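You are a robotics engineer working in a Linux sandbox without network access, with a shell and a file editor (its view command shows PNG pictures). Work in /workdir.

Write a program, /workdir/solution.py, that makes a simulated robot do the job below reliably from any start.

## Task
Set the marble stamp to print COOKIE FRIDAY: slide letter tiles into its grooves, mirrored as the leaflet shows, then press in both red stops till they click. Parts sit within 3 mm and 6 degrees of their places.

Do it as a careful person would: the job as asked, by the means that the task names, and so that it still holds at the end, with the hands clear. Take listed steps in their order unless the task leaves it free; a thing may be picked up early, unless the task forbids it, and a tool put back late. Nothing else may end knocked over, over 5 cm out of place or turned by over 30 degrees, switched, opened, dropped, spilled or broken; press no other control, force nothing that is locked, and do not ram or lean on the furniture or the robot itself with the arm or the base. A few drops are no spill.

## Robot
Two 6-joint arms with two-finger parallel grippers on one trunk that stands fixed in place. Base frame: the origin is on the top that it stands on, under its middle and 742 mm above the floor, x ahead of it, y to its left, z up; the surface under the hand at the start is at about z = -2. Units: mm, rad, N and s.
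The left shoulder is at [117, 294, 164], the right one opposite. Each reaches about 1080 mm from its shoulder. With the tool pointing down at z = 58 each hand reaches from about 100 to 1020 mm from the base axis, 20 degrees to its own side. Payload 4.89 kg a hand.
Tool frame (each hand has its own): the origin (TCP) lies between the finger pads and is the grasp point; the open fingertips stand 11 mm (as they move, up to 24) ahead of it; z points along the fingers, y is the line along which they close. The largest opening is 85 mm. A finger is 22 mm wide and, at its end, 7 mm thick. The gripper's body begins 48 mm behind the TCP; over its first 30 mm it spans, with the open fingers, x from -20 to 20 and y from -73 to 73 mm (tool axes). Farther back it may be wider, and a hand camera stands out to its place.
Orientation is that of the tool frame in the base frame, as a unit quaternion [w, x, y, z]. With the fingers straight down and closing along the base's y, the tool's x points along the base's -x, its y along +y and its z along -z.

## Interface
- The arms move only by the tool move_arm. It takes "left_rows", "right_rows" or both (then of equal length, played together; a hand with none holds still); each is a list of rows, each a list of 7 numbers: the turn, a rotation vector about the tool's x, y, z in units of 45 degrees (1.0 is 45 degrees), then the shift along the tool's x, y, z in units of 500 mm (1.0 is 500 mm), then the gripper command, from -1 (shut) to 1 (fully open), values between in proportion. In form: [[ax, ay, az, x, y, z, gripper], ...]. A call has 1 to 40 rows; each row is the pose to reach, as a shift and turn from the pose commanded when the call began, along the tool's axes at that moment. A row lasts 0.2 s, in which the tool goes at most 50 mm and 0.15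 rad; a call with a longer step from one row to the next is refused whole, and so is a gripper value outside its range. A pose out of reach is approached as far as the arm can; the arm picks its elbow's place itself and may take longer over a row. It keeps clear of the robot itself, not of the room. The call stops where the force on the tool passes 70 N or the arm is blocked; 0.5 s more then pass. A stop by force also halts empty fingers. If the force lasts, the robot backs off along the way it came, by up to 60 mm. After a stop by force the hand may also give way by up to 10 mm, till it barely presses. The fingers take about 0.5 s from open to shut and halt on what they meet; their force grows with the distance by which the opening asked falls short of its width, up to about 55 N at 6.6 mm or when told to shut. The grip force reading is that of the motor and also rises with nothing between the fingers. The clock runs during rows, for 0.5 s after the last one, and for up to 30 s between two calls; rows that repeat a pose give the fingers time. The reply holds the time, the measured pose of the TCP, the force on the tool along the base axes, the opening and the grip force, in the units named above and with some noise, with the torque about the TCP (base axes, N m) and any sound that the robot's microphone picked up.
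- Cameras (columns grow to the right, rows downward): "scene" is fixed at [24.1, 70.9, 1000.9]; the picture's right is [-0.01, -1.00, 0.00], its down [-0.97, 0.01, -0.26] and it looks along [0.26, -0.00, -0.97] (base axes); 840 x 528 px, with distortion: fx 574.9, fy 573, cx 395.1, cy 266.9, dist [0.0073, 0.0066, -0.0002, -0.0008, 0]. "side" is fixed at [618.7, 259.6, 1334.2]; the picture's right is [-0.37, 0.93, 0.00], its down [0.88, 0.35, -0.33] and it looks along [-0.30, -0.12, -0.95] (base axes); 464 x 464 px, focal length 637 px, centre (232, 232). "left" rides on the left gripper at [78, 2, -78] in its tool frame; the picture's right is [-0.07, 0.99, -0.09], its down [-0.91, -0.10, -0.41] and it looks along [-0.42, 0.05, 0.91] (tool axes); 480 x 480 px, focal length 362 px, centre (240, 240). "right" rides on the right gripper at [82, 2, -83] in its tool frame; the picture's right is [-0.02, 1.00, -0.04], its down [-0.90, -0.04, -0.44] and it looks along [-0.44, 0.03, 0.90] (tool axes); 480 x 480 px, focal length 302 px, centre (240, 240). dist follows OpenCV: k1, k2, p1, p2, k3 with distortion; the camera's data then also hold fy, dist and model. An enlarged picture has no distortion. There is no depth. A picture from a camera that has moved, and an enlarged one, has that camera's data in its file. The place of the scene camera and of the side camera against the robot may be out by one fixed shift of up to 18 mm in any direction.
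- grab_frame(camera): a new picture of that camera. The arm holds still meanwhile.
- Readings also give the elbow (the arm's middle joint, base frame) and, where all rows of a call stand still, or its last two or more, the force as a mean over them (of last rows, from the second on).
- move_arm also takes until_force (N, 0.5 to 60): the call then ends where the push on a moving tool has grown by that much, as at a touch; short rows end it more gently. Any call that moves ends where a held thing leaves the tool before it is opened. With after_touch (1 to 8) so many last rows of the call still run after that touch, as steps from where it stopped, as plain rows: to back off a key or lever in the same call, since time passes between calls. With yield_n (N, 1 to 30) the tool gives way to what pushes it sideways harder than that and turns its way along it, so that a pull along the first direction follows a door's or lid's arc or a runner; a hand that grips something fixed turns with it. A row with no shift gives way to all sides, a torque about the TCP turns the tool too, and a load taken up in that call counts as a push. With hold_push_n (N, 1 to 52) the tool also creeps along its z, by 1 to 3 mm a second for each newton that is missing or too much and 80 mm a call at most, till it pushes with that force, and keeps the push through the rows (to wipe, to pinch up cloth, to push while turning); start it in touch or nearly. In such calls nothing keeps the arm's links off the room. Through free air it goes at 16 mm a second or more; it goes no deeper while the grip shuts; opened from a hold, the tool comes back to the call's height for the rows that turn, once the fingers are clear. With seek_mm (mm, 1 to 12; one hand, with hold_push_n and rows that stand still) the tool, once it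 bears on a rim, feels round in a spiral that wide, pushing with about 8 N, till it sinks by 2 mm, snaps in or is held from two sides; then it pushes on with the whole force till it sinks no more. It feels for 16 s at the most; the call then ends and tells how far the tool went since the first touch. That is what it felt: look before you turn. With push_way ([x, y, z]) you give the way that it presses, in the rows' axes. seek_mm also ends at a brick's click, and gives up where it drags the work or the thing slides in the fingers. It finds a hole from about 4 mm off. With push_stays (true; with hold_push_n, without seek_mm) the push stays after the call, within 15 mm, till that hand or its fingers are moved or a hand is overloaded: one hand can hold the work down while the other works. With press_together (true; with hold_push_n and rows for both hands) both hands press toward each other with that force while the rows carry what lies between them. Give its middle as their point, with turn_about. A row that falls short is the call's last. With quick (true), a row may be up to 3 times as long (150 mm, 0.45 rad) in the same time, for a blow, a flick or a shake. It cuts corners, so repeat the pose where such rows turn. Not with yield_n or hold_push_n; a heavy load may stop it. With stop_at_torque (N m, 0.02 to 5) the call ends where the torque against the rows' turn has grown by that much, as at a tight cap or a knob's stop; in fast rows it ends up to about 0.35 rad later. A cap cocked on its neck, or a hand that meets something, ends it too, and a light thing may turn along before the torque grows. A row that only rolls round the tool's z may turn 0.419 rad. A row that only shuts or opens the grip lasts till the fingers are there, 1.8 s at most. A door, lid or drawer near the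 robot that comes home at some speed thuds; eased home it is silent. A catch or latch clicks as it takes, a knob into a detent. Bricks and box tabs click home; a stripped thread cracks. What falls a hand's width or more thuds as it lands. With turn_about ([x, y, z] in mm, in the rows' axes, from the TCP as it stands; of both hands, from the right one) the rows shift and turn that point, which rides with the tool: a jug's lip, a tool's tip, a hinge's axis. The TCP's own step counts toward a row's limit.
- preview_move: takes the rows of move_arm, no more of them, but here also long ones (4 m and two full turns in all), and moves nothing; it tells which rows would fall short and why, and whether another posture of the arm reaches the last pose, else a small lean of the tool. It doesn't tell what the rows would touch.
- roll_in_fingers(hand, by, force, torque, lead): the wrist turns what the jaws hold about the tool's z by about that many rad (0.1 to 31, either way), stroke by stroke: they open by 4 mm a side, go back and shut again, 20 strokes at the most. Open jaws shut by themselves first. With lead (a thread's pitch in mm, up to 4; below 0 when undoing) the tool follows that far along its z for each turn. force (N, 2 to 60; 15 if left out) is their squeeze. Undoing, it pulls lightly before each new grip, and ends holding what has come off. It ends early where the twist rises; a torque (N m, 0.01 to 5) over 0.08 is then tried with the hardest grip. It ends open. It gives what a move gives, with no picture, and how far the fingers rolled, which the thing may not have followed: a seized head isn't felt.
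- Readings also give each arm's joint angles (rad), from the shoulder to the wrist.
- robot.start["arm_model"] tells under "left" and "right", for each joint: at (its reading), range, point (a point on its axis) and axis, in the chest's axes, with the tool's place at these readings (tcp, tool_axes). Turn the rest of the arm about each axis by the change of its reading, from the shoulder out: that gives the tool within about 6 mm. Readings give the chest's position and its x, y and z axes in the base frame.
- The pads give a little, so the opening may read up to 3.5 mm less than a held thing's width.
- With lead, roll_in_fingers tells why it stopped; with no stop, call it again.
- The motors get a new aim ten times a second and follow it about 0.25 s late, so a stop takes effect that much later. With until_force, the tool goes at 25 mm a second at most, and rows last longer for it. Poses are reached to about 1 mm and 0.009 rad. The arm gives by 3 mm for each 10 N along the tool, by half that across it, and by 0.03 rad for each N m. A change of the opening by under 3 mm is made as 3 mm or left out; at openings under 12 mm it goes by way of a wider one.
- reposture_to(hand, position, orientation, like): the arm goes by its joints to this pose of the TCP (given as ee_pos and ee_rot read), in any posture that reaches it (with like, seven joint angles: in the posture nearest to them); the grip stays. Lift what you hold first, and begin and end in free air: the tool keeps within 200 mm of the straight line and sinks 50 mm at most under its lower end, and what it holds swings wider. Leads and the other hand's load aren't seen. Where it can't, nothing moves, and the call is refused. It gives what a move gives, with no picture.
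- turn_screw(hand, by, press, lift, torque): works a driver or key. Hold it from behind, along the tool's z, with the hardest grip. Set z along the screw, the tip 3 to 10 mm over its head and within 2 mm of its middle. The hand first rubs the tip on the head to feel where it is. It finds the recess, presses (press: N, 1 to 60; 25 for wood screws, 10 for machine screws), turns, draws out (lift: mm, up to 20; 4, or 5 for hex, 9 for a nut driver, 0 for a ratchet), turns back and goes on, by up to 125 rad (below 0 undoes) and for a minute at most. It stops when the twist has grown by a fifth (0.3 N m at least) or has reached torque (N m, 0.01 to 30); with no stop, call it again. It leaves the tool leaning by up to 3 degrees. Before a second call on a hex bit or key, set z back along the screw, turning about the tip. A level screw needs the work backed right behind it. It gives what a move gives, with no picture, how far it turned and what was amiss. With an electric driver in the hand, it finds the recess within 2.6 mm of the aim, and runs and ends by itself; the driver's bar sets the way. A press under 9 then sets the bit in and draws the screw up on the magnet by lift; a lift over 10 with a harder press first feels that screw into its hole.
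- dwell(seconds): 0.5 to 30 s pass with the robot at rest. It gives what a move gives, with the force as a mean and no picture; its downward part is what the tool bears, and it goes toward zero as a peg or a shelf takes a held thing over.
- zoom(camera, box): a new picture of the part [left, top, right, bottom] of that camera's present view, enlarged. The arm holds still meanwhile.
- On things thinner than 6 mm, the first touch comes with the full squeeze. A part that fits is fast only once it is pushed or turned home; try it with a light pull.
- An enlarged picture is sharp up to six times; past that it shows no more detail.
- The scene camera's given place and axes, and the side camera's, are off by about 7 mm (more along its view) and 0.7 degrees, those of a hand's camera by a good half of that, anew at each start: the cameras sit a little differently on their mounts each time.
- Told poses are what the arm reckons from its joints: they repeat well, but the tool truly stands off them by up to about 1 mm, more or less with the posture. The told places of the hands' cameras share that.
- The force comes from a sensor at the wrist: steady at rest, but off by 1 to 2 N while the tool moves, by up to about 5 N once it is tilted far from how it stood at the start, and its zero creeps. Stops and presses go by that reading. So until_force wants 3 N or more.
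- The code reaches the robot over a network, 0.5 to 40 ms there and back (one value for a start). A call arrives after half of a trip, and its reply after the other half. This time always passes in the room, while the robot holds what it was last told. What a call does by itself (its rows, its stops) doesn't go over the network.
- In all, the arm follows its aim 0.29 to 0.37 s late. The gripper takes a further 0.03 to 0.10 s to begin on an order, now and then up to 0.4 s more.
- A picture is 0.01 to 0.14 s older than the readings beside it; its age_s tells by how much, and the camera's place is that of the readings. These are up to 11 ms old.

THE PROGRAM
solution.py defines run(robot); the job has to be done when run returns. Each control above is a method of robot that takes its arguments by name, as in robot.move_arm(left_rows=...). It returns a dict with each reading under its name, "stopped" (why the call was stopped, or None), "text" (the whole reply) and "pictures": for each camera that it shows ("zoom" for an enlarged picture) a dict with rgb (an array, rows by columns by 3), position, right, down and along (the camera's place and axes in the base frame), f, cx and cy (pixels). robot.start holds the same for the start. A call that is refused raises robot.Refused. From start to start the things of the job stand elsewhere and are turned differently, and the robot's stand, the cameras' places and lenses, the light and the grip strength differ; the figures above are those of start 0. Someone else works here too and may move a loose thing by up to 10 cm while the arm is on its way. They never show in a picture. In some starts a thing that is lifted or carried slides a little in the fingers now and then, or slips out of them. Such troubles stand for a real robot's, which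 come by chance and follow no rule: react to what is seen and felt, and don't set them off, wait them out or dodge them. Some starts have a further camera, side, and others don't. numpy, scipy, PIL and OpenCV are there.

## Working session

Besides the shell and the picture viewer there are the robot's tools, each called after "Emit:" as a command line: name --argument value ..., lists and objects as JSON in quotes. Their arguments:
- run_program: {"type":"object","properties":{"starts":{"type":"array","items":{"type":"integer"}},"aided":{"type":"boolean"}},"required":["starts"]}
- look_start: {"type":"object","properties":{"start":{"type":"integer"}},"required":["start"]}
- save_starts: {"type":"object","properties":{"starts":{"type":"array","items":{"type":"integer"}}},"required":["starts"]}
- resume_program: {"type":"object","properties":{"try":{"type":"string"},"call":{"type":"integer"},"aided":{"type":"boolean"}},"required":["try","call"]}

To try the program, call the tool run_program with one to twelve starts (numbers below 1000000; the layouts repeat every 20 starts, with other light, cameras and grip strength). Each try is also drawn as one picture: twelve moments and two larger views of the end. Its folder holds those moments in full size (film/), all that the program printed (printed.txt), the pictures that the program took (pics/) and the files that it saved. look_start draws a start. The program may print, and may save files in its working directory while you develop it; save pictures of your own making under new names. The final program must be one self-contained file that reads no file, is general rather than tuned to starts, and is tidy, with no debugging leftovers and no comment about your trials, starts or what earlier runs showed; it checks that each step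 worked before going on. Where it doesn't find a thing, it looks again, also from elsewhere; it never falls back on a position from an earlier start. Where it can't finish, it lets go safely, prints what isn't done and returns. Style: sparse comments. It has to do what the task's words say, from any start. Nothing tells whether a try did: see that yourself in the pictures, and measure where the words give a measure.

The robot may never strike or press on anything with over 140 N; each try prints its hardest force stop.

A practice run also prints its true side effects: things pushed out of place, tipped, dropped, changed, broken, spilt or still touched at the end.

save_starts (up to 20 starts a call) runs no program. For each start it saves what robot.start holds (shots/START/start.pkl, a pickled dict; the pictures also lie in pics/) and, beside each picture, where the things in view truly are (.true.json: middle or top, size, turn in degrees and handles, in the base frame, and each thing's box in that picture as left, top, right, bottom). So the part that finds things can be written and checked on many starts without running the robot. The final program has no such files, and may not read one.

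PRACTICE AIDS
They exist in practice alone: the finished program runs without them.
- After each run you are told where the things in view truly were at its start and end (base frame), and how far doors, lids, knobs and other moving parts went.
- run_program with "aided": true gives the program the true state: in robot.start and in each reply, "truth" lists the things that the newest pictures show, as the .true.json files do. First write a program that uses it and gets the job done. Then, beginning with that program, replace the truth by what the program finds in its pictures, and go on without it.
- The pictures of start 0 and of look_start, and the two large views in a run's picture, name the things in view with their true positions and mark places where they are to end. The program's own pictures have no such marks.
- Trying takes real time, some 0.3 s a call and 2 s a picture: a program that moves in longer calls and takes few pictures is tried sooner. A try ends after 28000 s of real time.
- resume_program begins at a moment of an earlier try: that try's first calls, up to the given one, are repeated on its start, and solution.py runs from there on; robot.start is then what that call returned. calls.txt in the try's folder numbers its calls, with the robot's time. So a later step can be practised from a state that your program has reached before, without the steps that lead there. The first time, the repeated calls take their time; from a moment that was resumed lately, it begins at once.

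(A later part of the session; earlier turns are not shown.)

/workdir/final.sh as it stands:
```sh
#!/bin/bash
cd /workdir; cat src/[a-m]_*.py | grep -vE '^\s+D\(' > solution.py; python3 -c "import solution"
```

```bash
cd /workdir && sed -n 1080,1620p solution.py
```

```text
        twins = [pose @ turn(z=2 * np.pi * k / shape.symmetry) for k in range(shape.symmetry)]
        pose = min(twins, key=lambda twin: angle_between(twin, part.pose))
        if angle_between(pose, part.pose) > 0.4:
            raise Trouble(f'the {part.shape.name} is turned another way')
        rise, part.pose = pose[2, 3] - part.pose[2, 3], pose
        if abs(rise) > 2.5:
            raise StalePlan

    def search(self, shape, places):
        """Surveys the places, the boards and then the whole top, till one more such part is known."""
        known = [part.middle for part in self.loose if part.shape is shape]
        places = [*places, *[board.mean(0) for board in self.boards]]
        places += [place_of(self.stamp) + (x, y, 0) for y in (0, -190, 190, -380, 380) for x in (-140, 30)]
        doubts = []
        for k, place in enumerate(places):
            if all(norm((place - earlier)[:2]) > 30 for earlier in places[:k]):
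                doubts += [(score - k / 100, part) for score, part in self.survey(place, 130, shape)]
            for part in self.loose:
                if part.shape is shape and all(norm(part.middle - other) > 12 for other in known):
                    return part
        for _, part in sorted(doubts, key=first, reverse=True):
            if all(norm(part.middle - other.middle) > 12 for other in self.loose):
                self.loose.append(part)
                return part
        raise Trouble(f'no {shape.name} was found')

    def find(self, shape):
        known = [part for part in self.loose if part.shape is shape] or [self.search(shape, [])]
        return min(known, key=lambda part: norm(part.middle - place_of(self.stamp)))

    def find_again(self, part, *places):
        self.loose = [other for other in self.loose if other is not part]
        return self.search(part.shape, places)


# ---------------------------------------------------------------- planning

GRIP_LAG = 4.0
TIPPING, TIPPING_SPANS = np.pi / 6, (430, 455, 480, 505)


@dataclass
class Plan:
    """A way to take a part: its pose, the tool's pose in that frame, and where the tool goes next."""
    pose: np.ndarray
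    grip: np.ndarray
    onward: list
    cost: float = 0.0

    @property
    def tool(self):
        return self.pose @ self.grip


def clearance(tool, opening, points):
    """How near the gripper and its camera come to any of the points."""
    x, y, z = moved(inv(tool), points).T
    boxes = [(0, 11, opening / 2 + 7.5, FINGERTIP), (0, 7.5, opening / 2 + 15, 17),
             (0, 15, opening / 2 + 27, -2), (0, 21, 60, -30), (0, 38, 60, -75), (80, 25, 20, -72)]
    return min(np.max([abs(x - middle) - wide, abs(y) - deep, z - front], 0).min()
               for middle, wide, deep, front in boxes)


def width_in(grip, shape):
    x, y, z = moved(inv(grip), shape.skin).T
    return 2 * abs(y[(abs(x) < 12.5) & (z < FINGERTIP + 1.5)]).max()


def likeness(tool, other):
    distance, alignment = norm(place_of(tool) - place_of(other)), tool[:3, 1] @ other[:3, 1]
    return (distance < 4 and abs(alignment) > 0.9) + 0.5 * (distance < 15 and alignment > 0.9)


def flip_of(grip):
    return 0.0 if grip[1, 1] > 0 else np.pi


def stances(part, lengthwise=False):
    """The part's frames in which y is level, each with how far it is tipped about y."""
    for twist in [turn(z=quarter * np.pi / 2) for quarter in range(4)] + [turn(x=np.pi / 2)] * lengthwise:
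        x, y, z = unit((part.pose @ twist)[2, :3])
        if abs(y) < 0.3:
            yield twist, np.arctan2(x, z) % (2 * np.pi)


class Planner:
    def __init__(self, scene):
        self.scene = scene
        self.chosen, self.failed, self.visited = [], [], []

    def grip(self, lag, flip, lean=0.0, stance=np.eye(4), deeper=0.0):
        """The tool's pose in a part's frame; leaning fingers take it higher up, to spare their corners."""
        hold = shift(lag, 0, FINGERTIP - 1.5 + 8 * abs(lean) - deeper) @ turn(z=flip) @ DOWN
        return shift(*MIDDLE) @ stance @ grow(1 / self.scene.scale) @ turn(y=lean) @ hold

    def lifted(self, tool):
        return at_height(tool, max(self.scene.stamp[2, 3] + 31 + FINGERTIP, tool[2, 3] + 20))

    def lookout(self, slot, grip):
        """From here the camera sees both the held part and the way into its groove."""
        x, z = ENTRY_X, 12
        if flip_of(grip):
            x, z = (HOLE_X - 3, 24) if slot.shape is STOP else (HOLE_X + 5, 12)
        return self.scene.stamp @ shift(x, slot.pose[1, 3], z) @ grip

    def pusher(self, flip):
        """The pose of the shut fingers against a tile's back, in the tile's frame."""
        behind = shift(FINGER_WIDTH / 2, 0, FINGERTIP + 3.5) @ turn(z=flip) @ DOWN
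        return shift(PITCH / 2) @ grow(1 / self.scene.scale) @ behind

    def route(self, start, slot, grip):
        """From a pick round the front of the stamp to the lookout, and home."""
        stamp, lookout = self.scene.stamp, self.lookout(slot, grip)
        if self.scene.over_stamp(place_of(start)):
            early, late = place_of(start), place_of(lookout)
        elif moved(inv(stamp), place_of(start))[0] < STAMP_X:
            early, late = moved(stamp, [(-70, -70, 0), (70, -70, 0)])
        else:
            late = moved(stamp, (STAMP_X + 15, slot.pose[1, 3], 0))
            early = (place_of(start) + late) / 2
        way, z = [start, placed(start, early), placed(lookout, late), lookout], self.lifted(start)[2, 3]
        return [at_height(pose, z) for pose in way] + [lookout, stamp @ slot.pose @ grip]

    def seatings(self, part, slot, hand):
        shape = part.shape
        if part.askew:
            return
        if shape is STOP and not is_upright(part.pose):
            for twist, tilt in stances(part):
                pose, grip = part.pose @ twist, self.grip(2, np.pi, TIPPING)
                if tilt < 2 and self.has_room(hand, pose @ grip, part):
                    yield Plan(pose, grip, self.route(pose @ grip, slot, grip))
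            return
        lags, leans = ([GRIP_LAG], [0, 0.25]) if shape is STOP else ([2, -2, 5, -5], [0, 0.25, -0.25])
        flips = {0: 5, np.pi: 0} if shape is STOP else {0: 0, np.pi: 0.2}
        for k, flip, lag, lean in product(range(shape.symmetry), flips, lags, leans):
            pose, grip = part.pose @ turn(z=2 * np.pi * k / shape.symmetry), self.grip(lag, flip, lean)
            cost = flips[flip] + 40 * abs(lean) + 0.05 * abs(lag - 1)
            if is_upright(pose):
                yield Plan(pose, grip, self.route(pose @ grip, slot, grip), cost)

    def pushes(self, part, slot, hand):
        """Ways to come down on a tile that already stands in its groove."""
        farthest = (HOLE_X if part.askew else ENTRY_X + 6) - slot.pose[0, 3]
        for k, flip in product(range(part.shape.symmetry), (0, np.pi)):
            pose, home = part.pose @ turn(z=2 * np.pi * k / part.shape.symmetry), self.scene.stamp @ slot.pose
            x, y, z = moved(inv(home), place_of(pose))
            if -5 < x < farthest and abs(y) < 4 and abs(z) < 3.5 and angle_between(pose, home) < 0.2:
                grip = self.grip(GRIP_LAG, flip)
                yield Plan(at_height(pose, home[2, 3]), grip, [home @ grip])

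    def has_room(self, hand, tool, part):
        """Whether the tool may lean this far: only away from its arm, on the near side of the stamp."""
        place, back = place_of(tool), -tool[:3, 2]
        return (abs(wrap(np.arctan2(back[1], back[0]) - hand.bearing(place))) < 0.7
                and place[0] < 290 and abs(place[1] - self.scene.stamp[1, 3]) < 170
                and clearance(tool, 28, self.scene.obstacles(part)) > 3)

    def set_on_table(self, shape, pose):
        return shift(z=self.scene.table + 0.5 - underside(shape, pose)) @ pose

    def tipping_grips(self, part):
        for twist, tilt in stances(part):
            grip = self.grip(2, np.pi, TIPPING, twist @ turn(y=tilt - np.pi / 2))
            if 0.5 < tilt < 3.5 and width_in(grip, part.shape) < 21:
                yield twist, tilt, grip

    def tippings(self, part, slot, hand):
        """Ways to give a lying part a quarter turn toward upright."""
        for twist, tilt, grip in self.tipping_grips(part):
            tool = part.pose @ grip
            if not part.askew and tilt > 1 and self.has_room(hand, tool, part):
                tipped = part.pose @ about(MIDDLE, twist @ turn(y=np.pi / 2) @ inv(twist))
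                end = self.set_on_table(part.shape, tipped) @ grip
                yield Plan(part.pose, grip, [shift(z=25) @ tool, shift(z=25) @ end, end])

    def clearing(self, part):
        """A free place on the table where a hand can tip the part; the tool leans along its x."""
        points = self.scene.obstacles(part)
        leans = [turn(y=lean) @ shift(z=FINGERTIP) @ DOWN for lean in (np.pi / 2 - TIPPING, -TIPPING)]
        rated = []
        for hand, x, span, swing in product(self.scene.hands, range(150, 260, 20), TIPPING_SPANS,
                                            (0, 0.35, -0.35)):
            y = hand.base[1] - hand.side * np.sqrt(span ** 2 - (x - hand.base[0]) ** 2)
            place = np.array([x, y, self.scene.table + 9])
            frame = shift(*place) @ turn(z=hand.bearing(place) + swing)
            if moved(frame @ leans[0], WRIST)[0] < 140:
                continue
            gaps = [clearance(frame @ lean, 28, points) for lean in leans]
            room = min(norm((points - place)[:, :2], axis=1).min() / 2 - 10, *gaps, 16)
            visits = sum(norm((place - old)[:2]) < 25 for old in self.visited)
            rated.append((room - 5 * abs(swing) - span / 50 - 5 * visits, frame))
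        return max(rated, key=first)[1]

    def removals(self, part, slot, hand):
        """Ways to take a part, however it lies, to the clearing."""
        clearing, upright = self.clearing(part), is_upright(part.pose)
        yaws = [heading(clearing) + np.pi - heading(part.pose @ twist @ turn(y=tilt))
                for twist, tilt, _ in self.tipping_grips(part)] or [0, np.pi / 2, -np.pi / 2]
        holds = product((0, 6, -6, 10, -10), (0, np.pi), (0, 0.3, TIPPING))
        for (twist, tilt), yaw, (lag, flip, lean) in product(stances(part, True), yaws, holds):
            grip = self.grip(lag, flip, lean, twist @ turn(y=tilt), 0 if upright and not part.askew else 3)
            pose = shift(*(place_of(clearing) - part.middle)) @ about(part.middle, turn(z=yaw)) @ part.pose
            end = self.set_on_table(part.shape, pose) @ grip
            high = self.lifted(part.pose @ grip)
            yield Plan(part.pose, grip, [high, at_height(end, high[2, 3]), end],
                       20 * lean + 0.03 * lag ** 2 + 0.3 * width_in(grip, part.shape))

    def approach(self, hand, tool):
        z, hover = np.clip(hand.aim[2, 3], CRUISE, 320), tool @ shift(z=-28)
        return [hand.raised(z), at_height(hover, z), at_height(hover, CRUISE), hover]

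    def ranked(self, part, hand, plans, least_gap):
        scene, rated = self.scene, []
        points = scene.obstacles(part)
        open_ground = [board.mean(0) for board in scene.boards] + [place_of(scene.stamp)]
        for plan in plans:
            tool, end = plan.tool, plan.onward[-1]
            yaws = [hand.coordinates(pose)[5] for pose in (tool, end)]
            gap = clearance(tool, width_in(plan.grip, part.shape) + 6, points)
            if (max(abs(yaws[0] - hand.azimuth(tool)), abs(yaws[1] - hand.azimuth(end))) > 2.97
                    or not 222 < hand.span(moved(tool, WRIST)) < 900 or gap < least_gap
                    or not hand.keeps_elbow_in(at_height(tool, CRUISE))):
                continue
            overhang = min(norm((place_of(tool @ hand.mount) - place)[:2]) for place in open_ground)
            failures = sum(likeness(tool, old) for old in self.failed)
            rated.append((plan.cost + 3 * max(0, 2 - gap) + max(0, overhang - 90) / 15
                          + 0.3 * abs(yaws[0] - yaws[1]) + 8 * failures, plan))
        return [plan for _, plan in sorted(rated, key=first)]

    def choose(self, ways, part, slot, least_gap=-1.5):
        """The hand and the best of the ways that it can follow, if any."""
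        near, far = sorted(self.scene.hands, key=lambda hand: hand.span(part.middle))
        options = [(hand, self.ranked(part, hand, ways(part, slot, hand), least_gap)) for hand in (near, far)]
        for leaning, (hand, plans), fold in product((False, True), options, (False, True)):
            plans = [plan for plan in plans if (plan.tool[2, 2] > -0.98) == leaning]
            if not plans or fold and hand is near and not leaning:
                continue
            self.scene.make_way(hand, fold)
            for plan in plans[:20]:
                if hand.reaches(*self.approach(hand, plan.tool), plan.tool, *plan.onward):
                    self.chosen = [plan.tool]
                    return hand, plan
        return None


# ---------------------------------------------------------------- the job

class Job:
    def __init__(self, robot):
        readings = dict(robot.start)
        self.mishaps = (Trouble, robot.Refused)
        self.hands = [Hand(robot, name, readings) for name in ('left', 'right')]
        self.scene = Scene(self.hands)
        self.planner = Planner(self.scene)
        self.hand, self.grip, self.taken_at = self.hands[0], None, None
        self.slots = [Part(TILES[letter], shift(GROOVE_END + (k + 0.5) * PITCH, y, -GROOVE_DEPTH))
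                      for word, y in zip(WORDS, (GROOVE_Y, -GROOVE_Y)) for k, letter in enumerate(word[::-1])]
        self.slots += [Part(STOP, shift(HOLE_X, y, -GROOVE_DEPTH)) for y in (GROOVE_Y, -GROOVE_Y)]

    def work(self):
        self.prepare()
        for slot in self.slots:
            self.fill(slot)
        self.inspect()

    def prepare(self):
        for _ in range(4):
            try:
                for hand in self.hands:
                    hand.go(hand.raised(340))
                self.scene.calibrate()
                return self.scene.find_boards()
            except self.mishaps:
                continue
        raise Trouble('the stamp could not be measured')

    def fill(self, slot):
        scene, part, lost, failures = self.scene, None, False, 0
        self.planner = Planner(scene)
        for _ in range(20):
            try:
                if lost:
                    self.recover(part, failures % 2 == 0)
                part, lost = scene.find(slot.shape), False
                if self.advance(part, slot):
                    scene.loose.remove(part)
                    scene.seated.append(slot)
                    return
            except StalePlan:
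                continue
            except self.mishaps:
                self.planner.failed += self.planner.chosen
                lost, failures = part is not None, failures + 1
                if failures > 8:
                    raise
        raise Trouble(f'the {slot.shape.name} would not go in')

    def advance(self, part, slot):
        """Takes the part a step nearer to its slot; tells whether it sits there now."""
        planner, home = self.planner, moved(self.scene.stamp, slot.middle)
        if slot.shape is STOP and self.hand.clicked and norm(part.middle - home) < 6:
            return self.check(part, slot, 3)
        if slot.shape is not STOP and self.hover(part, planner.choose(planner.pushes, part, slot, -4)):
            return self.slide(part, slot)
        plan = self.hover(part, planner.choose(planner.seatings, part, slot))
        if plan:
            self.take(part)
            self.carry(plan)
            self.lower(part, slot, plan.grip)
            return self.press(part, slot) if slot.shape is STOP else self.slide(part, slot)
        plan = self.hover(part, planner.choose(planner.tippings, part, slot)
                          or planner.choose(planner.removals, part, slot, -8))
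        if not plan:
            raise Trouble(f'the {part.shape.name} is out of reach')
        self.take(part)
        self.set_down(*plan.onward)
        planner.visited.append(place_of(plan.onward[-1]))
        self.scene.find_again(part, planner.visited[-1])
        return False

    def hover(self, part, choice):
        if not choice:
            return None
        hand, plan = choice
        self.hand, self.grip, part.pose = hand, plan.grip, plan.pose
        *way, hover = self.planner.approach(hand, plan.tool)
        hand.go(*way, width=width_in(plan.grip, part.shape) + (14 if part.askew else 6))
        hand.go(hover, step=10, rest=2, until_force=8)
        if not part.askew:
            self.scene.confirm(hand, part)
        return plan

    def take(self, part):
        hand, tool, free = self.hand, part.pose @ self.grip, self.hand.force
        if hand.move(tool @ shift(z=-20), tool @ shift(z=20 * part.askew), step=4, until_force=6):
            if not part.askew and norm(place_of(hand.pose) - place_of(tool)) > 3:
                raise Trouble(f'the fingers do not get round the {part.shape.name}')
            hand.move(hand.aim @ shift(z=-2.5 if part.askew else -0.5))
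        hand.close()
        if part.askew or self.scene.over_stamp(part.middle):
            self.loosen(part, free)

    def loosen(self, part, free):
        """Draws a part from under the lips of a groove, and makes sure that nothing heavy comes along."""
        hand, stamp = self.hand, self.scene.stamp
        x, _, z = moved(inv(stamp), place_of(part.pose))
        if part.shape is not STOP and is_upright(part.pose) and abs(z + GROOVE_DEPTH) < 3:
            hand.move(shift(*np.clip(ENTRY_X + 2 - x, 0, 25) * stamp[:3, 0]) @ hand.aim, step=4)
        low = hand.aim
        if (free - hand.feel(shift(z=10) @ low, step=3))[2] > 2.5:
            hand.move(low, step=3)
            raise Trouble(f'the {part.shape.name} is caught')

    def set_down(self, *way):
        hand, self.taken_at = self.hand, None
        hand.go(*way[:-1], shift(z=16) @ way[-1], step=25)
        hand.move(shift(z=-10) @ way[-1], step=2, until_force=4)
        hand.release()
        hand.draw_back()

    def carry(self, plan):
        hand, self.taken_at = self.hand, self.hand.aim
        hand.go(self.planner.lifted(hand.aim), *plan.onward[1:-1], step=25, rest=2)

    def take_aim(self, part, grip):
        """Sees from the lookout how the part sits in the fingers, and where the stamp is."""
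        hand, expected = self.hand, self.hand.pose @ inv(grip)
        view = hand.look(moved(expected, MIDDLE), 26).crop(moved(expected, MIDDLE), 26, 10)
        square = part.shape is not STOP
        spread = (0.5, 0.5, 0.3, 0.004, 0.004, 0.01 * square, 0)
        pose, support = fit(view, part.shape, expected, spread, slack=2.5)
        x, _, z = place_of(inv(expected) @ pose)
        if support < 0.6 or z < 0 and np.hypot(x, z) > 1.1:
            spread = (0.5 if square else 0.1, 0.5, 4, 0.004, 0.05 * square, 0, 0)
            fits = [fit(view, part.shape, expected @ shift(z=-sag), spread, (1.5, 1.2, 1, 0.6), 2)
                    for sag in (0, 3, 7)]
            pose, support = best_fit(view, part.shape, fits)
        if support < 0.5 or not hand.holding:
            raise Trouble(f'the {part.shape.name} has slipped')
        self.grip = inv(pose) @ hand.pose
        view = hand.look(moved(self.scene.stamp, (45, 0, 0)), 62)
        if not self.scene.track_stamp(view, Part(part.shape, pose)):
            raise Trouble('the stamp has moved')

    def sinks(self, pose, heights):
        """Lowers the held part through the heights over the pose; tells whether it bore on nothing."""
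        hand = self.hand
        high, low, *trials = [pose @ shift(z=z) @ self.grip for z in heights]
        free = hand.feel(high, low, step=8)
        trim = shift(*(place_of(low) - place_of(hand.pose))[:2])
        for trial in trials:
            if (hand.feel(trim @ trial, step=2.5) - free)[2] > 3.2 and not hand.clicked:
                hand.go(high, step=8)
                return False
        return True

    def lower(self, part, slot, grip):
        """Feels a tile into the mouth of its groove, or a stop into its hole, and lets go."""
        hand = self.hand
        if slot.shape is STOP:
            x, heights = HOLE_X - 0.25, (24, 8, 2.0, 1.3)
            offsets = [(0, 0), (0, 0), *circle(1.0, 4), (2, 0), (-2, 0)]
        else:
            x, heights = ENTRY_X, (12, 8, 3.5)
            offsets = [(0, 0), (2, 0), (2, 0.7), (2, -0.7), (2, 1.4), (2, -1.4)]
        hand.clicked = False
        for offset in offsets:
            self.take_aim(part, grip)
            pose = self.scene.stamp @ shift(x, slot.pose[1, 3], -GROOVE_DEPTH) @ shift(*offset)
            if self.sinks(pose, heights):
                break
            hand.go(self.planner.lookout(slot, self.grip), step=8, rest=2)
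        else:
            raise Trouble(f'the {part.shape.name} does not go in')
        if not hand.holding:
            raise Trouble(f'the {part.shape.name} has slipped')
        if slot.shape is not STOP:
            hand.move(shift(z=(0.3 - heights[-1]) * self.scene.scale) @ hand.aim)
        part.pose, self.taken_at = pose, None
        hand.release()

    def slide(self, part, slot):
        """Pushes a tile along its groove with the shut fingers, till it is felt to bear on something."""
        hand, home, pusher = self.hand, self.scene.stamp @ slot.pose, self.planner.pusher(flip_of(self.grip))
        way, back = moved(inv(home), place_of(part.pose))[0], unit(home[:3, 0])
        hand.go(home @ shift(way + 7, 0, 5) @ pusher, step=15)
        hand.move(width=0, rest=1)
        # The force reading depends on the way of the last move, so its zero is taken after a step forward.
        forces = [hand.feel(home @ shift(way + 3, 0, 3) @ pusher) @ back]
        for left in [*np.arange(way - 6, 3, -14)[:2], *np.arange(way - 50, 8, -30), *np.arange(2, -4.5, -1)]:
            forces.append(hand.feel(home @ shift(left) @ pusher, step=5 if len(forces) < 3 else 10) @ back)
            part.pose = home @ shift(left)
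            if forces[-1] > np.median(forces[:-1]) + 1.3:
                break
        hand.go(shift(*3 * back) @ hand.aim, shift(*3 * back) @ shift(z=25) @ hand.aim, step=15)
        if left > 2:
            raise Trouble(f'the {part.shape.name} sticks')
        hand.go(shift(z=60) @ home @ self.planner.grip(GRIP_LAG, flip_of(pusher)), width=25, rest=2)
        return self.check(part, slot, 1.8)

    def press(self, part, slot):
        """Presses harder and harder till the stop clicks, but not on one that stands too high."""
        hand, head = self.hand, rigid(part.pose @ shift(z=STOP_HEIGHT))
        top = head @ shift(GRIP_LAG, 0, FINGERTIP) @ turn(z=flip_of(self.grip)) @ DOWN
        hand.go(hand.aim @ shift(z=-20), shift(z=9) @ top)
        free = hand.feel(width=0)
        goal = shift(z=0.5) @ top
        for _ in range(15):
            force = hand.feel(goal, step=3) - free
            height = hand.pose[2, 3] - top[2, 3]
            if hand.clicked or height < -4 or force[2] > (5 if height > 2.8 else 54):
                break
            goal = shift(*0.15 * force[:2], -2.5) @ goal
        hand.go(shift(z=10) @ top, step=10)
        hand.go(shift(z=50) @ top, width=25, rest=2)
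        if not hand.clicked:
            raise Trouble('the stop did not click')
        return self.check(part, slot, 3)

    def misfit(self, view, slot):
        """How far the part is seen from its slot, and its pose."""
        home = self.scene.stamp @ slot.pose
        score, shape, pose = max((examine(view, slot.shape, home, slack) for slack in (1, 5)), key=first)
        fits = score > 0.5 and shape is slot.shape and (shape is STOP or angle_between(pose, home) < 0.1)
        return norm(place_of(pose) - place_of(home)) if fits else np.inf, pose

    def check(self, part, slot, tolerance):
        scene = self.scene
        part.pose = scene.stamp @ slot.pose
        view = self.hand.look(moved(scene.stamp, (slot.pose[0, 3], 0, 0)), 75)
        if scene.track_stamp(view, part) and self.misfit(view, slot)[0] < tolerance:
            return True
        for view in scene.from_above(place_of(scene.stamp), 100, 280)[0]:
            if scene.track_stamp(view, part):
                miss, pose = self.misfit(view, slot)
                if miss < np.inf:
                    part.pose = pose
                    return miss < tolerance
        raise Trouble(f'the {slot.shape.name} is not in its place')

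    def inspect(self):
        scene, unsure = self.scene, self.slots
        for far_hand_first in (False, True):
            for view in scene.from_above(place_of(scene.stamp), 100, 280, (0,), far_hand_first)[0]:
                if scene.track_stamp(view):
                    unsure = [slot for slot in unsure if self.misfit(view, slot)[0] > 3]
            if not unsure:
                return
        scene.seated = [slot for slot in self.slots if slot not in unsure]

    def let_go(self):
        """Puts back what the hand carries and draws clear; tells whether it carried something."""
        hand, start = self.hand, self.taken_at
        hand.move(rest=2)
        if hand.holding and start is not None:
            self.set_down(self.planner.lifted(hand.aim), self.planner.lifted(start), start)
            return True
        self.taken_at = None
        if hand.holding:
            hand.release()
        hand.draw_back()
        return False

    def recover(self, part, repeated):
        """Finds the part anew; one that keeps failing at one place probably does not lie as it seems to."""
        places = [moved(self.hand.pose, (0, 0, FINGERTIP)), part.middle]
        if self.let_go():
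            places.reverse()
        self.scene.find_stamp()
        found = self.scene.find_again(part, *places)
        found.askew |= repeated and norm(found.middle - part.middle) < 8

    def withdraw(self):
        steps = [self.let_go] if self.hand.holding else []
        for step in steps + [hand.park for hand in sorted(self.hands, key=lambda hand: hand.aim[2, 3])]:
            try:
                step()
            except self.mishaps as trouble:
                print('While drawing back:', trouble)


def run(robot):
    job = Job(robot)
    try:
        job.work()
    except job.mishaps as trouble:
        print('Stopped:', trouble)
    job.withdraw()
    missing = [slot.shape.name for slot in job.slots if slot not in job.scene.seated]
    if missing:
        print('Not done:', ', '.join(missing))
    else:
        print('Done: all tiles are set and both stops have clicked.')
```

```bash
cd /workdir && tail -c 200 src/b_hand.py | cat -A | tail -5; head -4 src/c_scene.py | cat -A
python3 - <<'E'
import re
p='src/b_hand.py'; s=open(p).read()
q='src/c_scene.py'; t=open(q).read()
open(p,'w').write(s.rstrip('\n')+'\n')
open(q,'w').write('\n\n'+t.lstrip('\n'))
E
./final.sh; python3 - <<'E'
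s=open('/workdir/solution.py').read()
print('\n\n\n\n' in s, len(s.splitlines()), max(map(len,s.splitlines())))
E
md5sum solution.py; cp solution.py dev/final_candidate1.py
```

```text
 @ nudge(self.camera_error), picture['f'],$
                    (picture['cx'] - 0.5, picture['cy'] - 0.5))$
        return view.without([moved(self.pose, body) for body in finger_bodies(self.width)])$
$
$
$
# ---------------------------------------------------------------- the scene$
$
False 1612 110
a7620c550a3ba951336d0e68cf52a991  solution.py
```

Emit:
run_program --starts '[210,211,212,213,214,215,216,217,218,219]'

```text
start 210: the program ran to its end; ended at 753 s after 461 calls; force stops 0; side effects: none; picture: runs/030_start210/film.png
truly, at the start (base frame, mm): letter e tile middle [300.0, 237.0, 24.0], turned 99.0 degrees; letter i tile middle [322.0, 154.0, 24.0], turned -155.0 degrees; letter k tile middle [298.0, 308.0, 24.0], turned 101.0 degrees; letter o tile middle [370.0, 249.0, 24.0], turned 9.0 degrees; letter o tile middle [349.0, -381.0, 24.0], turned -137.0 degrees; letter c tile middle [412.0, -394.0, 24.0], turned -7.0 degrees; letter y tile middle [421.0, -283.0, 24.0], turned 73.0 degrees; letter a tile middle [350.0, -297.0, 24.0], turned 149.0 degrees; letter d tile middle [382.0, 293.0, 24.0], turned 85.0 degrees; letter i tile middle [253.0, 181.0, 24.0], turned -78.0 degrees; letter r tile middle [282.0, -364.0, 24.0], turned 42.0 degrees; letter f tile middle [374.0, -260.0, 24.0], turned -161.0 degrees; red stop middle [254.0, 224.0, 21.0], turned 10.0 degrees; red stop middle [305.0, -296.0, 21.0], turned 9.0 degrees; cookie stamp leaflet middle [604.0, 67.0, 125.0], turned -96.0 degrees; bud vase middle [741.0, 493.0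, 70.0], turned -94.0 degrees
truly, at the end (base frame, mm): letter e tile middle [408.0, 66.0, 43.0], turned -103.0 degrees; letter i tile middle [404.0, 49.0, 43.0], turned -103.0 degrees; letter k tile middle [400.0, 31.0, 43.0], turned -103.0 degrees; letter o tile middle [396.0, 14.0, 43.0], turned 77.0 degrees; letter o tile middle [391.0, -4.0, 43.0], turned -103.0 degrees; letter c tile middle [388.0, -22.0, 43.0], turned -103.0 degrees; letter y tile middle [365.0, 76.0, 43.0], turned -103.0 degrees; letter a tile middle [361.0, 59.0, 43.0], turned -103.0 degrees; letter d tile middle [357.0, 41.0, 43.0], turned -103.0 degrees; letter i tile middle [352.0, 24.0, 43.0], turned -103.0 degrees; letter r tile middle [349.0, 6.0, 43.0], turned -103.0 degrees; letter f tile middle [344.0, -12.0, 43.0], turned -103.0 degrees; red stop middle [383.0, -41.0, 39.0], turned -49.0 degrees; red stop middle [340.0, -31.0, 39.0], turned 9.0 degrees
Done: all tiles are set and both stops have clicked.

start 211: the program ran to its end; ended at 782 s after 561 calls; force stops 0; side effects: none; picture: runs/030_start211/film.png
truly, at the start (base frame, mm): letter e tile middle [215.0, 365.0, 15.0], turned 3.0 degrees; letter i tile middle [227.0, -184.0, 15.0], turned -115.0 degrees; letter k tile middle [139.0, -268.0, 15.0], turned -145.0 degrees; letter o tile middle [213.0, -235.0, 15.0], turned 72.0 degrees; letter o tile middle [169.0, 238.0, 15.0], turned -93.0 degrees; letter c tile middle [177.0, -286.0, 15.0], turned 98.0 degrees; letter y tile middle [283.0, -173.0, 15.0], turned 22.0 degrees; letter a tile middle [221.0, 289.0, 15.0], turned 124.0 degrees; letter d tile middle [301.0, 329.0, 15.0], turned 59.0 degrees; letter i tile middle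 [232.0, -289.0, 15.0], turned -122.0 degrees; letter r tile middle [214.0, 234.0, 15.0], turned -89.0 degrees; letter f tile middle [271.0, 303.0, 15.0], turned -52.0 degrees; red stop middle [181.0, 286.0, 12.0], turned 23.0 degrees; red stop middle [152.0, -215.0, 12.0], turned 157.0 degrees; tumbler middle [442.0, 359.0, 38.0], turned -127.0 degrees; letter t tile middle [292.0, 237.0, 15.0], turned -87.0 degrees
truly, at the end (base frame, mm): letter e tile middle [282.0, 138.0, 32.0], turned -93.0 degrees; letter i tile middle [282.0, 121.0, 32.0], turned -93.0 degrees; letter k tile middle [281.0, 105.0, 32.0], turned -93.0 degrees; letter o tile middle [280.0, 72.0, 32.0], turned 87.0 degrees; letter o tile middle [280.0, 88.0, 32.0], turned -93.0 degrees; letter c tile middle [279.0, 55.0, 32.0], turned -93.0 degrees; letter y tile middle [242.0, 140.0, 32.0], turned -93.0 degrees; letter a tile middle [241.0, 123.0, 32.0], turned -93.0 degrees; letter d tile middle [240.0, 107.0, 32.0], turned -93.0 degrees; letter i tile middle [240.0, 90.0, 32.0], turned -93.0 degrees; letter r tile middle [239.0, 74.0, 32.0], turned -93.0 degrees; letter f tile middle [238.0, 57.0, 32.0], turned -93.0 degrees; red stop middle [278.0, 37.0, 29.0], turned 7.0 degrees; red stop middle [237.0, 39.0, 29.0], turned 168.0 degrees
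Done: all tiles are set and both stops have clicked.

start 212: the program ran to its end; ended at 756 s after 503 calls; force stops 0; side effects: none; picture: runs/030_start212/film.png
truly, at the start (base frame, mm): letter e tile middle [238.0, 243.0, 20.0], turned -150.0 degrees; letter i tile middle [323.0, -329.0, 20.0], turned 7.0 degrees; letter k tile middle [371.0, -299.0, 20.0], turned 78.0 degrees; letter o tile middle [422.0, -238.0, 20.0], turned 5.0 degrees; letter o tile middle [343.0, -218.0, 20.0], turned 145.0 degrees; letter c tile middle [204.0, 220.0, 20.0], turned -16.0 degrees; letter y tile middle [367.0, -143.0, 20.0], turned 49.0 degrees; letter a tile middle [273.0, 265.0, 20.0], turned 26.0 degrees; letter d tile middle [276.0, 347.0, 20.0], turned 69.0 degrees; letter i tile middle [302.0, -200.0, 20.0], turned -48.0 degrees; letter r tile middle [221.0, 285.0, 20.0], turned -47.0 degrees; letter f tile middle [212.0, 333.0, 20.0], turned -139.0 degrees; red stop middle [179.0, 278.0, 17.0], turned 89.0 degrees; red stop middle [293.0, -264.0, 17.0], turned 158.0 degrees; cookie stamp leaflet middle [562.0, 12.0, 120.0], turned -83.0 degrees; salt drum middle [491.0, 369.0, 90.0], turned -127.0 degrees
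truly, at the end (base frame, mm): letter e tile middle [320.0, 130.0, 37.0], turned -68.0 degrees; letter i tile middle [300.0, 68.0, 37.0], turned 112.0 degrees; letter k tile middle [331.0, 99.0, 37.0], turned -68.0 degrees; letter o tile middle [344.0, 68.0, 37.0], turned -68.0 degrees; letter o tile middle [338.0, 83.0, 37.0], turned 112.0 degrees; letter c tile middle [350.0, 53.0, 37.0], turned -68.0 degrees; letter y tile middle [281.0, 114.0, 37.0], turned -68.0 degrees; letter a tile middle [287.0, 99.0, 37.0], turned -68.0 degrees; letter d tile middle [294.0, 83.0, 37.0], turned -68.0 degrees; letter i tile middle [325.0, 114.0, 37.0], turned -68.0 degrees; letter r tile middle [306.0, 53.0, 37.0], turned -68.0 degrees; letter f tile middle [312.0, 38.0, 37.0], turned -68.0 degrees; red stop middle [357.0, 36.0, 34.0], turned 80.0 degrees; red stop middle [319.0, 21.0, 34.0], turned 135.0 degrees; salt drum middle [491.0, 369.0, 90.0], turned -127.0 degrees
Done: all tiles are set and both stops have clicked.

start 213: the program ran to its end; ended at 735 s after 480 calls; force stops 0; side effects: none; picture: runs/030_start213/film.png
truly, at the start (base frame, mm): letter e tile middle [262.0, 333.0, 20.0], turned -82.0 degrees; letter i tile middle [236.0, 422.0, 20.0], turned 23.0 degrees; letter k tile middle [301.0, -53.0, 20.0], turned -102.0 degrees; letter o tile middle [393.0, -84.0, 20.0], turned 142.0 degrees; letter o tile middle [347.0, -168.0, 20.0], turned 20.0 degrees; letter c tile middle [321.0, -116.0, 20.0], turned 34.0 degrees; letter y tile middle [279.0, 467.0, 20.0], turned 140.0 degrees; letter a tile middle [221.0, 387.0, 20.0], turned -128.0 degrees; letter d tile middle [342.0, -47.0, 20.0], turned -71.0 degrees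; letter i tile middle [303.0, 351.0, 20.0], turned 77.0 degrees; letter r tile middle [221.0, 300.0, 20.0], turned 168.0 degrees; letter f tile middle [305.0, -184.0, 20.0], turned 144.0 degrees; red stop middle [275.0, -151.0, 17.0], turned -46.0 degrees; red stop middle [193.0, 366.0, 17.0], turned -169.0 degrees; cookie stamp leaflet middle [553.0, 135.0, 130.0], turned -79.0 degrees; letter u tile middle [178.0, 422.0, 20.0], turned -76.0 degrees
truly, at the end (base frame, mm): letter e tile middle [329.0, 230.0, 38.0], turned -82.0 degrees; letter i tile middle [292.0, 170.0, 38.0], turned -82.0 degrees; letter k tile middle [334.0, 194.0, 38.0], turned -82.0 degrees; letter o tile middle [336.0, 176.0, 38.0], turned 98.0 degrees; letter o tile middle [339.0, 159.0, 38.0], turned -82.0 degrees; letter c tile middle [341.0, 141.0, 38.0], turned -82.0 degrees; letter y tile middle [285.0, 224.0, 38.0], turned -82.0 degrees; letter a tile middle [288.0, 206.0, 38.0], turned -82.0 degrees; letter d tile middle [290.0, 188.0, 38.0], turned -82.0 degrees; letter i tile middle [332.0, 212.0, 38.0], turned 98.0 degrees; letter r tile middle [295.0, 153.0, 38.0], turned -82.0 degrees; letter f tile middle [298.0, 135.0, 38.0], turned -82.0 degrees; red stop middle [300.0, 115.0, 35.0], turned -83.0 degrees; red stop middle [344.0, 121.0, 35.0], turned 154.0 degrees; washing-up liquid middle [512.0, -295.0, 109.0], turned -28.0 degrees; cookie stamp leaflet middle [553.0, 135.0, 130.0], turned -79.0 degrees
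Done: all tiles are set and both stops have clicked.

start 214: the program ran to its end; ended at 764 s after 483 calls; force stops 0; side effects: none; picture: runs/030_start214/film.png
truly, at the start (base frame, mm): letter e tile middle [308.0, -340.0, 15.0], turned 75.0 degrees; letter i tile middle [358.0, -336.0, 15.0], turned -120.0 degrees; letter k tile middle [422.0, -263.0, 15.0], turned -138.0 degrees; letter o tile middle [340.0, -211.0, 15.0], turned -141.0 degrees; letter o tile middle [306.0, 198.0, 15.0], turned -116.0 degrees; letter c tile middle [255.0, 164.0, 15.0], turned 98.0 degrees; letter y tile middle [316.0, 279.0, 15.0], turned 77.0 degrees; letter a tile middle [244.0, 215.0, 15.0], turned 88.0 degrees; letter d tile middle [381.0, -218.0, 15.0], turned -143.0 degrees; letter i tile middle [220.0, 173.0, 15.0], turned -167.0 degrees; letter r tile middle [346.0, -285.0, 15.0], turned 109.0 degrees; letter f tile middle [235.0, 277.0, 15.0], turned 11.0 degrees; red stop middle [312.0, -282.0, 12.0], turned 109.0 degrees; red stop middle [201.0, 232.0, 12.0], turned 2.0 degrees; cookie stamp leaflet middle [583.0, -18.0, 121.0], turned -77.0 degrees; tumbler middle [546.0, -450.0, 38.0], turned 131.0 degrees
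truly, at the end (base frame, mm): letter e tile middle [339.0, 71.0, 32.0], turned -91.0 degrees; letter i tile middle [298.0, 22.0, 32.0], turned -91.0 degrees; letter k tile middle [339.0, 38.0, 32.0], turned -91.0 degrees; letter o tile middle [338.0, 5.0, 32.0], turned -91.0 degrees; letter o tile middle [339.0, 21.0, 32.0], turned -91.0 degrees; letter c tile middle [338.0, -12.0, 32.0], turned -91.0 degrees; letter y tile middle [299.0, 72.0, 32.0], turned -91.0 degrees; letter a tile middle [298.0, 55.0, 32.0], turned -91.0 degrees; letter d tile middle [298.0, 38.0, 32.0], turned -91.0 degrees; letter i tile middle [339.0, 54.0, 32.0], turned 89.0 degrees; letter r tile middle [298.0, 5.0, 32.0], turned -91.0 degrees; letter f tile middle [298.0, -11.0, 32.0], turned -91.0 degrees; red stop middle [297.0, -29.0, 29.0], turned 78.0 degrees; red stop middle [338.0, -30.0, 29.0], turned -14.0 degrees
Done: all tiles are set and both stops have clicked.

start 215: the program ran to its end; ended at 764 s after 517 calls; force stops 0; side effects: none; picture: runs/030_start215/film.png
truly, at the start (base frame, mm): letter i tile middle [253.0, 326.0, 21.0], turned 144.0 degrees; letter k tile middle [246.0, 278.0, 21.0], turned 98.0 degrees; letter o tile middle [238.0, -277.0, 21.0], turned 14.0 degrees; letter c tile middle [256.0, -336.0, 21.0], turned 99.0 degrees; letter y tile middle [316.0, -226.0, 21.0], turned 179.0 degrees; letter a tile middle [219.0, -321.0, 21.0], turned -107.0 degrees; letter d tile middle [326.0, 310.0, 21.0], turned -140.0 degrees; letter i tile middle [265.0, -204.0, 21.0], turned -94.0 degrees; letter r tile middle [175.0, -295.0, 21.0], turned 140.0 degrees; red stop middle [205.0, 295.0, 18.0], turned -73.0 degrees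; red stop middle [184.0, -253.0, 18.0], turned 163.0 degrees; cookie stamp leaflet middle [516.0, -29.0, 124.0], turned -111.0 degrees; bud vase middle [680.0, 461.0, 73.0], turned -52.0 degrees; marble cookie stamp middle [305.0, 36.0, 16.0], turned -98.0 degrees; first letter board middle [258.0, 283.0, 4.0], turned -103.0 degrees; letter l tile middle [288.0, -286.0, 21.0], turned -107.0 degrees
truly, at the end (base frame, mm): letter e tile middle [333.0, 96.0, 38.0], turned -97.0 degrees; letter i tile middle [286.0, 51.0, 38.0], turned 83.0 degrees; letter k tile middle [329.0, 63.0, 38.0], turned -97.0 degrees; letter o tile middle [326.0, 46.0, 38.0], turned -97.0 degrees; letter o tile middle [324.0, 29.0, 38.0], turned 83.0 degrees; letter c tile middle [322.0, 13.0, 38.0], turned -97.0 degrees; letter y tile middle [292.0, 101.0, 38.0], turned -97.0 degrees; letter a tile middle [290.0, 85.0, 38.0], turned -97.0 degrees; letter d tile middle [288.0, 68.0, 38.0], turned -97.0 degrees; letter i tile middle [331.0, 79.0, 38.0], turned -97.0 degrees; letter r tile middle [284.0, 35.0, 38.0], turned -97.0 degrees; letter f tile middle [282.0, 18.0, 38.0], turned -97.0 degrees; red stop middle [320.0, -5.0, 35.0], turned -124.0 degrees; red stop middle [279.0, 0.0, 35.0], turned 153.0 degrees
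Done: all tiles are set and both stops have clicked.

start 216: the program ran to its end; ended at 743 s after 524 calls; force stops 0; side effects: none; picture: runs/030_start216/film.png
truly, at the start (base frame, mm): letter e tile middle [370.0, -254.0, 19.0], turned -116.0 degrees; letter i tile middle [230.0, 397.0, 19.0], turned -63.0 degrees; letter k tile middle [237.0, 263.0, 19.0], turned 71.0 degrees; letter o tile middle [285.0, -176.0, 19.0], turned 1.0 degrees; letter o tile middle [307.0, -216.0, 19.0], turned -92.0 degrees; letter c tile middle [304.0, -254.0, 19.0], turned 67.0 degrees; letter y tile middle [346.0, -171.0, 19.0], turned 162.0 degrees; letter a tile middle [314.0, 349.0, 19.0], turned 63.0 degrees; letter d tile middle [281.0, 401.0, 19.0], turned -90.0 degrees; letter i tile middle [249.0, 342.0, 19.0], turned 70.0 degrees; letter r tile middle [260.0, -260.0, 19.0], turned 60.0 degrees; letter f tile middle [267.0, 292.0, 19.0], turned -87.0 degrees; red stop middle [201.0, 315.0, 15.0], turned -167.0 degrees; red stop middle [241.0, -209.0, 15.0], turned 159.0 degrees; cookie stamp leaflet middle [556.0, 170.0, 132.0], turned -76.0 degrees; washing-up liquid middle [477.0, -393.0, 109.0], turned -94.0 degrees
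truly, at the end (base frame, mm): letter e tile middle [371.0, 169.0, 35.0], turned -94.0 degrees; letter i tile middle [326.0, 122.0, 35.0], turned -94.0 degrees; letter k tile middle [368.0, 136.0, 35.0], turned -94.0 degrees; letter o tile middle [367.0, 120.0, 35.0], turned -94.0 degrees; letter o tile middle [366.0, 103.0, 35.0], turned -94.0 degrees; letter c tile middle [365.0, 86.0, 35.0], turned -94.0 degrees; letter y tile middle [329.0, 172.0, 35.0], turned -94.0 degrees; letter a tile middle [328.0, 155.0, 35.0], turned -94.0 degrees; letter d tile middle [327.0, 139.0, 35.0], turned -94.0 degrees; letter i tile middle [369.0, 153.0, 35.0], turned 86.0 degrees; letter r tile middle [325.0, 106.0, 35.0], turned -94.0 degrees; letter f tile middle [324.0, 89.0, 35.0], turned -94.0 degrees; red stop middle [364.0, 68.0, 32.0], turned 131.0 degrees; red stop middle [323.0, 71.0, 32.0], turned 150.0 degrees; washing-up liquid middle [477.0, -393.0, 109.0], turned -94.0 degrees; cookie stamp leaflet middle [556.0, 170.0, 132.0], turned -76.0 degrees
Done: all tiles are set and both stops have clicked.

start 217: the program ran to its end; ended at 788 s after 489 calls; force stops 0; side effects: none; picture: runs/030_start217/film.png
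truly, at the start (base frame, mm): letter e tile middle [427.0, -259.0, 18.0], turned -88.0 degrees; letter i tile middle [219.0, 373.0, 18.0], turned -64.0 degrees; letter k tile middle [293.0, -285.0, 18.0], turned -122.0 degrees; letter o tile middle [340.0, -293.0, 18.0], turned -168.0 degrees; letter o tile middle [327.0, -244.0, 18.0], turned -165.0 degrees; letter c tile middle [208.0, 220.0, 18.0], turned 72.0 degrees; letter y tile middle [406.0, -142.0, 18.0], turned 52.0 degrees; letter a tile middle [219.0, 309.0, 18.0], turned -101.0 degrees; letter d tile middle [265.0, 382.0, 18.0], turned 106.0 degrees; letter i tile middle [330.0, -189.0, 18.0], turned -3.0 degrees; letter r tile middle [258.0, 262.0, 18.0], turned 106.0 degrees; letter f tile middle [285.0, 312.0, 18.0], turned 111.0 degrees; red stop middle [187.0, 291.0, 15.0], turned 31.0 degrees; red stop middle [289.0, -236.0, 15.0], turned 168.0 degrees; cookie stamp leaflet middle [564.0, 83.0, 118.0], turned -89.0 degrees; washing-up liquid middle [501.0, -467.0, 107.0], turned -15.0 degrees
truly, at the end (base frame, mm): letter e tile middle [375.0, 133.0, 36.0], turned -113.0 degrees; letter i tile middle [314.0, 101.0, 36.0], turned -112.0 degrees; letter k tile middle [361.0, 101.0, 36.0], turned -113.0 degrees; letter o tile middle [348.0, 68.0, 36.0], turned -112.0 degrees; letter o tile middle [355.0, 84.0, 36.0], turned -112.0 degrees; letter c tile middle [342.0, 51.0, 36.0], turned -112.0 degrees; letter y tile middle [335.0, 150.0, 36.0], turned -113.0 degrees; letter a tile middle [328.0, 133.0, 36.0], turned -113.0 degrees; letter d tile middle [321.0, 117.0, 36.0], turned -112.0 degrees; letter i tile middle [369.0, 117.0, 36.0], turned -113.0 degrees; letter r tile middle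 [308.0, 84.0, 36.0], turned -112.0 degrees; letter f tile middle [301.0, 68.0, 36.0], turned -112.0 degrees; red stop middle [334.0, 33.0, 33.0], turned -20.0 degrees; red stop middle [293.0, 50.0, 33.0], turned 101.0 degrees; washing-up liquid middle [501.0, -467.0, 107.0], turned -15.0 degrees
Done: all tiles are set and both stops have clicked.

start 218: the program ran to its end; ended at 728 s after 451 calls; force stops 0; side effects: none; picture: runs/030_start218/film.png
truly, at the start (base frame, mm): letter e tile middle [275.0, 279.0, 24.0], turned 11.0 degrees; letter i tile middle [252.0, 350.0, 24.0], turned 128.0 degrees; letter k tile middle [314.0, -252.0, 24.0], turned 46.0 degrees; letter o tile middle [330.0, 270.0, 24.0], turned 133.0 degrees; letter o tile middle [287.0, 217.0, 24.0], turned -72.0 degrees; letter c tile middle [321.0, -192.0, 24.0], turned -55.0 degrees; letter y tile middle [399.0, -139.0, 24.0], turned 14.0 degrees; letter a tile middle [210.0, 211.0, 24.0], turned 95.0 degrees; letter d tile middle [305.0, 353.0, 24.0], turned -151.0 degrees; letter i tile middle [355.0, -251.0, 24.0], turned 35.0 degrees; letter r tile middle [328.0, -146.0, 24.0], turned 103.0 degrees; letter f tile middle [233.0, -269.0, 24.0], turned -21.0 degrees; red stop middle [204.0, 271.0, 21.0], turned -95.0 degrees; red stop middle [250.0, -192.0, 21.0], turned 86.0 degrees; washing-up liquid middle [565.0, 527.0, 112.0], turned -59.0 degrees; salt drum middle [601.0, -268.0, 91.0], turned -98.0 degrees
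truly, at the end (base frame, mm): letter e tile middle [379.0, 130.0, 43.0], turned -95.0 degrees; letter i tile middle [328.0, 79.0, 43.0], turned 85.0 degrees; letter k tile middle [376.0, 93.0, 43.0], turned -95.0 degrees; letter o tile middle [372.0, 57.0, 43.0], turned 85.0 degrees; letter o tile middle [373.0, 75.0, 43.0], turned -95.0 degrees; letter c tile middle [370.0, 38.0, 43.0], turned -95.0 degrees; letter y tile middle [333.0, 135.0, 43.0], turned -95.0 degrees; letter a tile middle [331.0, 116.0, 43.0], turned -95.0 degrees; letter d tile middle [330.0, 98.0, 43.0], turned -95.0 degrees; letter i tile middle [377.0, 112.0, 43.0], turned 85.0 degrees; letter r tile middle [327.0, 61.0, 43.0], turned -95.0 degrees; letter f tile middle [325.0, 42.0, 43.0], turned -95.0 degrees; red stop middle [368.0, 18.0, 39.0], turned -143.0 degrees; red stop middle [323.0, 22.0, 39.0], turned 79.0 degrees; salt drum middle [601.0, -268.0, 91.0], turned -98.0 degrees; cookie stamp leaflet middle [583.0, 144.0, 125.0], turned -81.0 degrees
Done: all tiles are set and both stops have clicked.

start 219: the program ran to its end; ended at 741 s after 509 calls; force stops 0; side effects: none; picture: runs/030_start219/film.png
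truly, at the start (base frame, mm): letter e tile middle [269.0, 144.0, 16.0], turned -142.0 degrees; letter i tile middle [350.0, -264.0, 16.0], turned 135.0 degrees; letter k tile middle [301.0, -237.0, 16.0], turned 101.0 degrees; letter o tile middle [299.0, -327.0, 16.0], turned -134.0 degrees; letter o tile middle [265.0, -350.0, 16.0], turned -143.0 degrees; letter c tile middle [296.0, 225.0, 16.0], turned -11.0 degrees; letter y tile middle [335.0, 306.0, 16.0], turned -20.0 degrees; letter a tile middle [297.0, 268.0, 16.0], turned -128.0 degrees; letter d tile middle [352.0, -228.0, 16.0], turned -85.0 degrees; letter i tile middle [311.0, 168.0, 16.0], turned 69.0 degrees; letter r tile middle [344.0, 198.0, 16.0], turned -175.0 degrees; letter f tile middle [307.0, -285.0, 16.0], turned -35.0 degrees; red stop middle [248.0, -285.0, 12.0], turned 127.0 degrees; red stop middle [234.0, 208.0, 12.0], turned -137.0 degrees; tumbler middle [534.0, -293.0, 37.0], turned 178.0 degrees; cookie stamp leaflet middle [533.0, 31.0, 122.0], turned -85.0 degrees
truly, at the end (base frame, mm): letter e tile middle [366.0, 79.0, 33.0], turned -82.0 degrees; letter i tile middle [330.0, 21.0, 33.0], turned 98.0 degrees; letter k tile middle [371.0, 44.0, 33.0], turned -82.0 degrees; letter o tile middle [373.0, 27.0, 33.0], turned -82.0 degrees; letter o tile middle [375.0, 10.0, 33.0], turned -82.0 degrees; letter c tile middle [377.0, -8.0, 33.0], turned -82.0 degrees; letter y tile middle [323.0, 73.0, 33.0], turned -82.0 degrees; letter a tile middle [326.0, 56.0, 33.0], turned -82.0 degrees; letter d tile middle [328.0, 38.0, 33.0], turned -82.0 degrees; letter i tile middle [368.0, 61.0, 33.0], turned 98.0 degrees; letter r tile middle [333.0, 4.0, 33.0], turned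 -82.0 degrees; letter f tile middle [335.0, -13.0, 33.0], turned -82.0 degrees; red stop middle [338.0, -32.0, 30.0], turned 138.0 degrees; red stop middle [380.0, -26.0, 30.0], turned -176.0 degrees
Done: all tiles are set and both stops have clicked.
```

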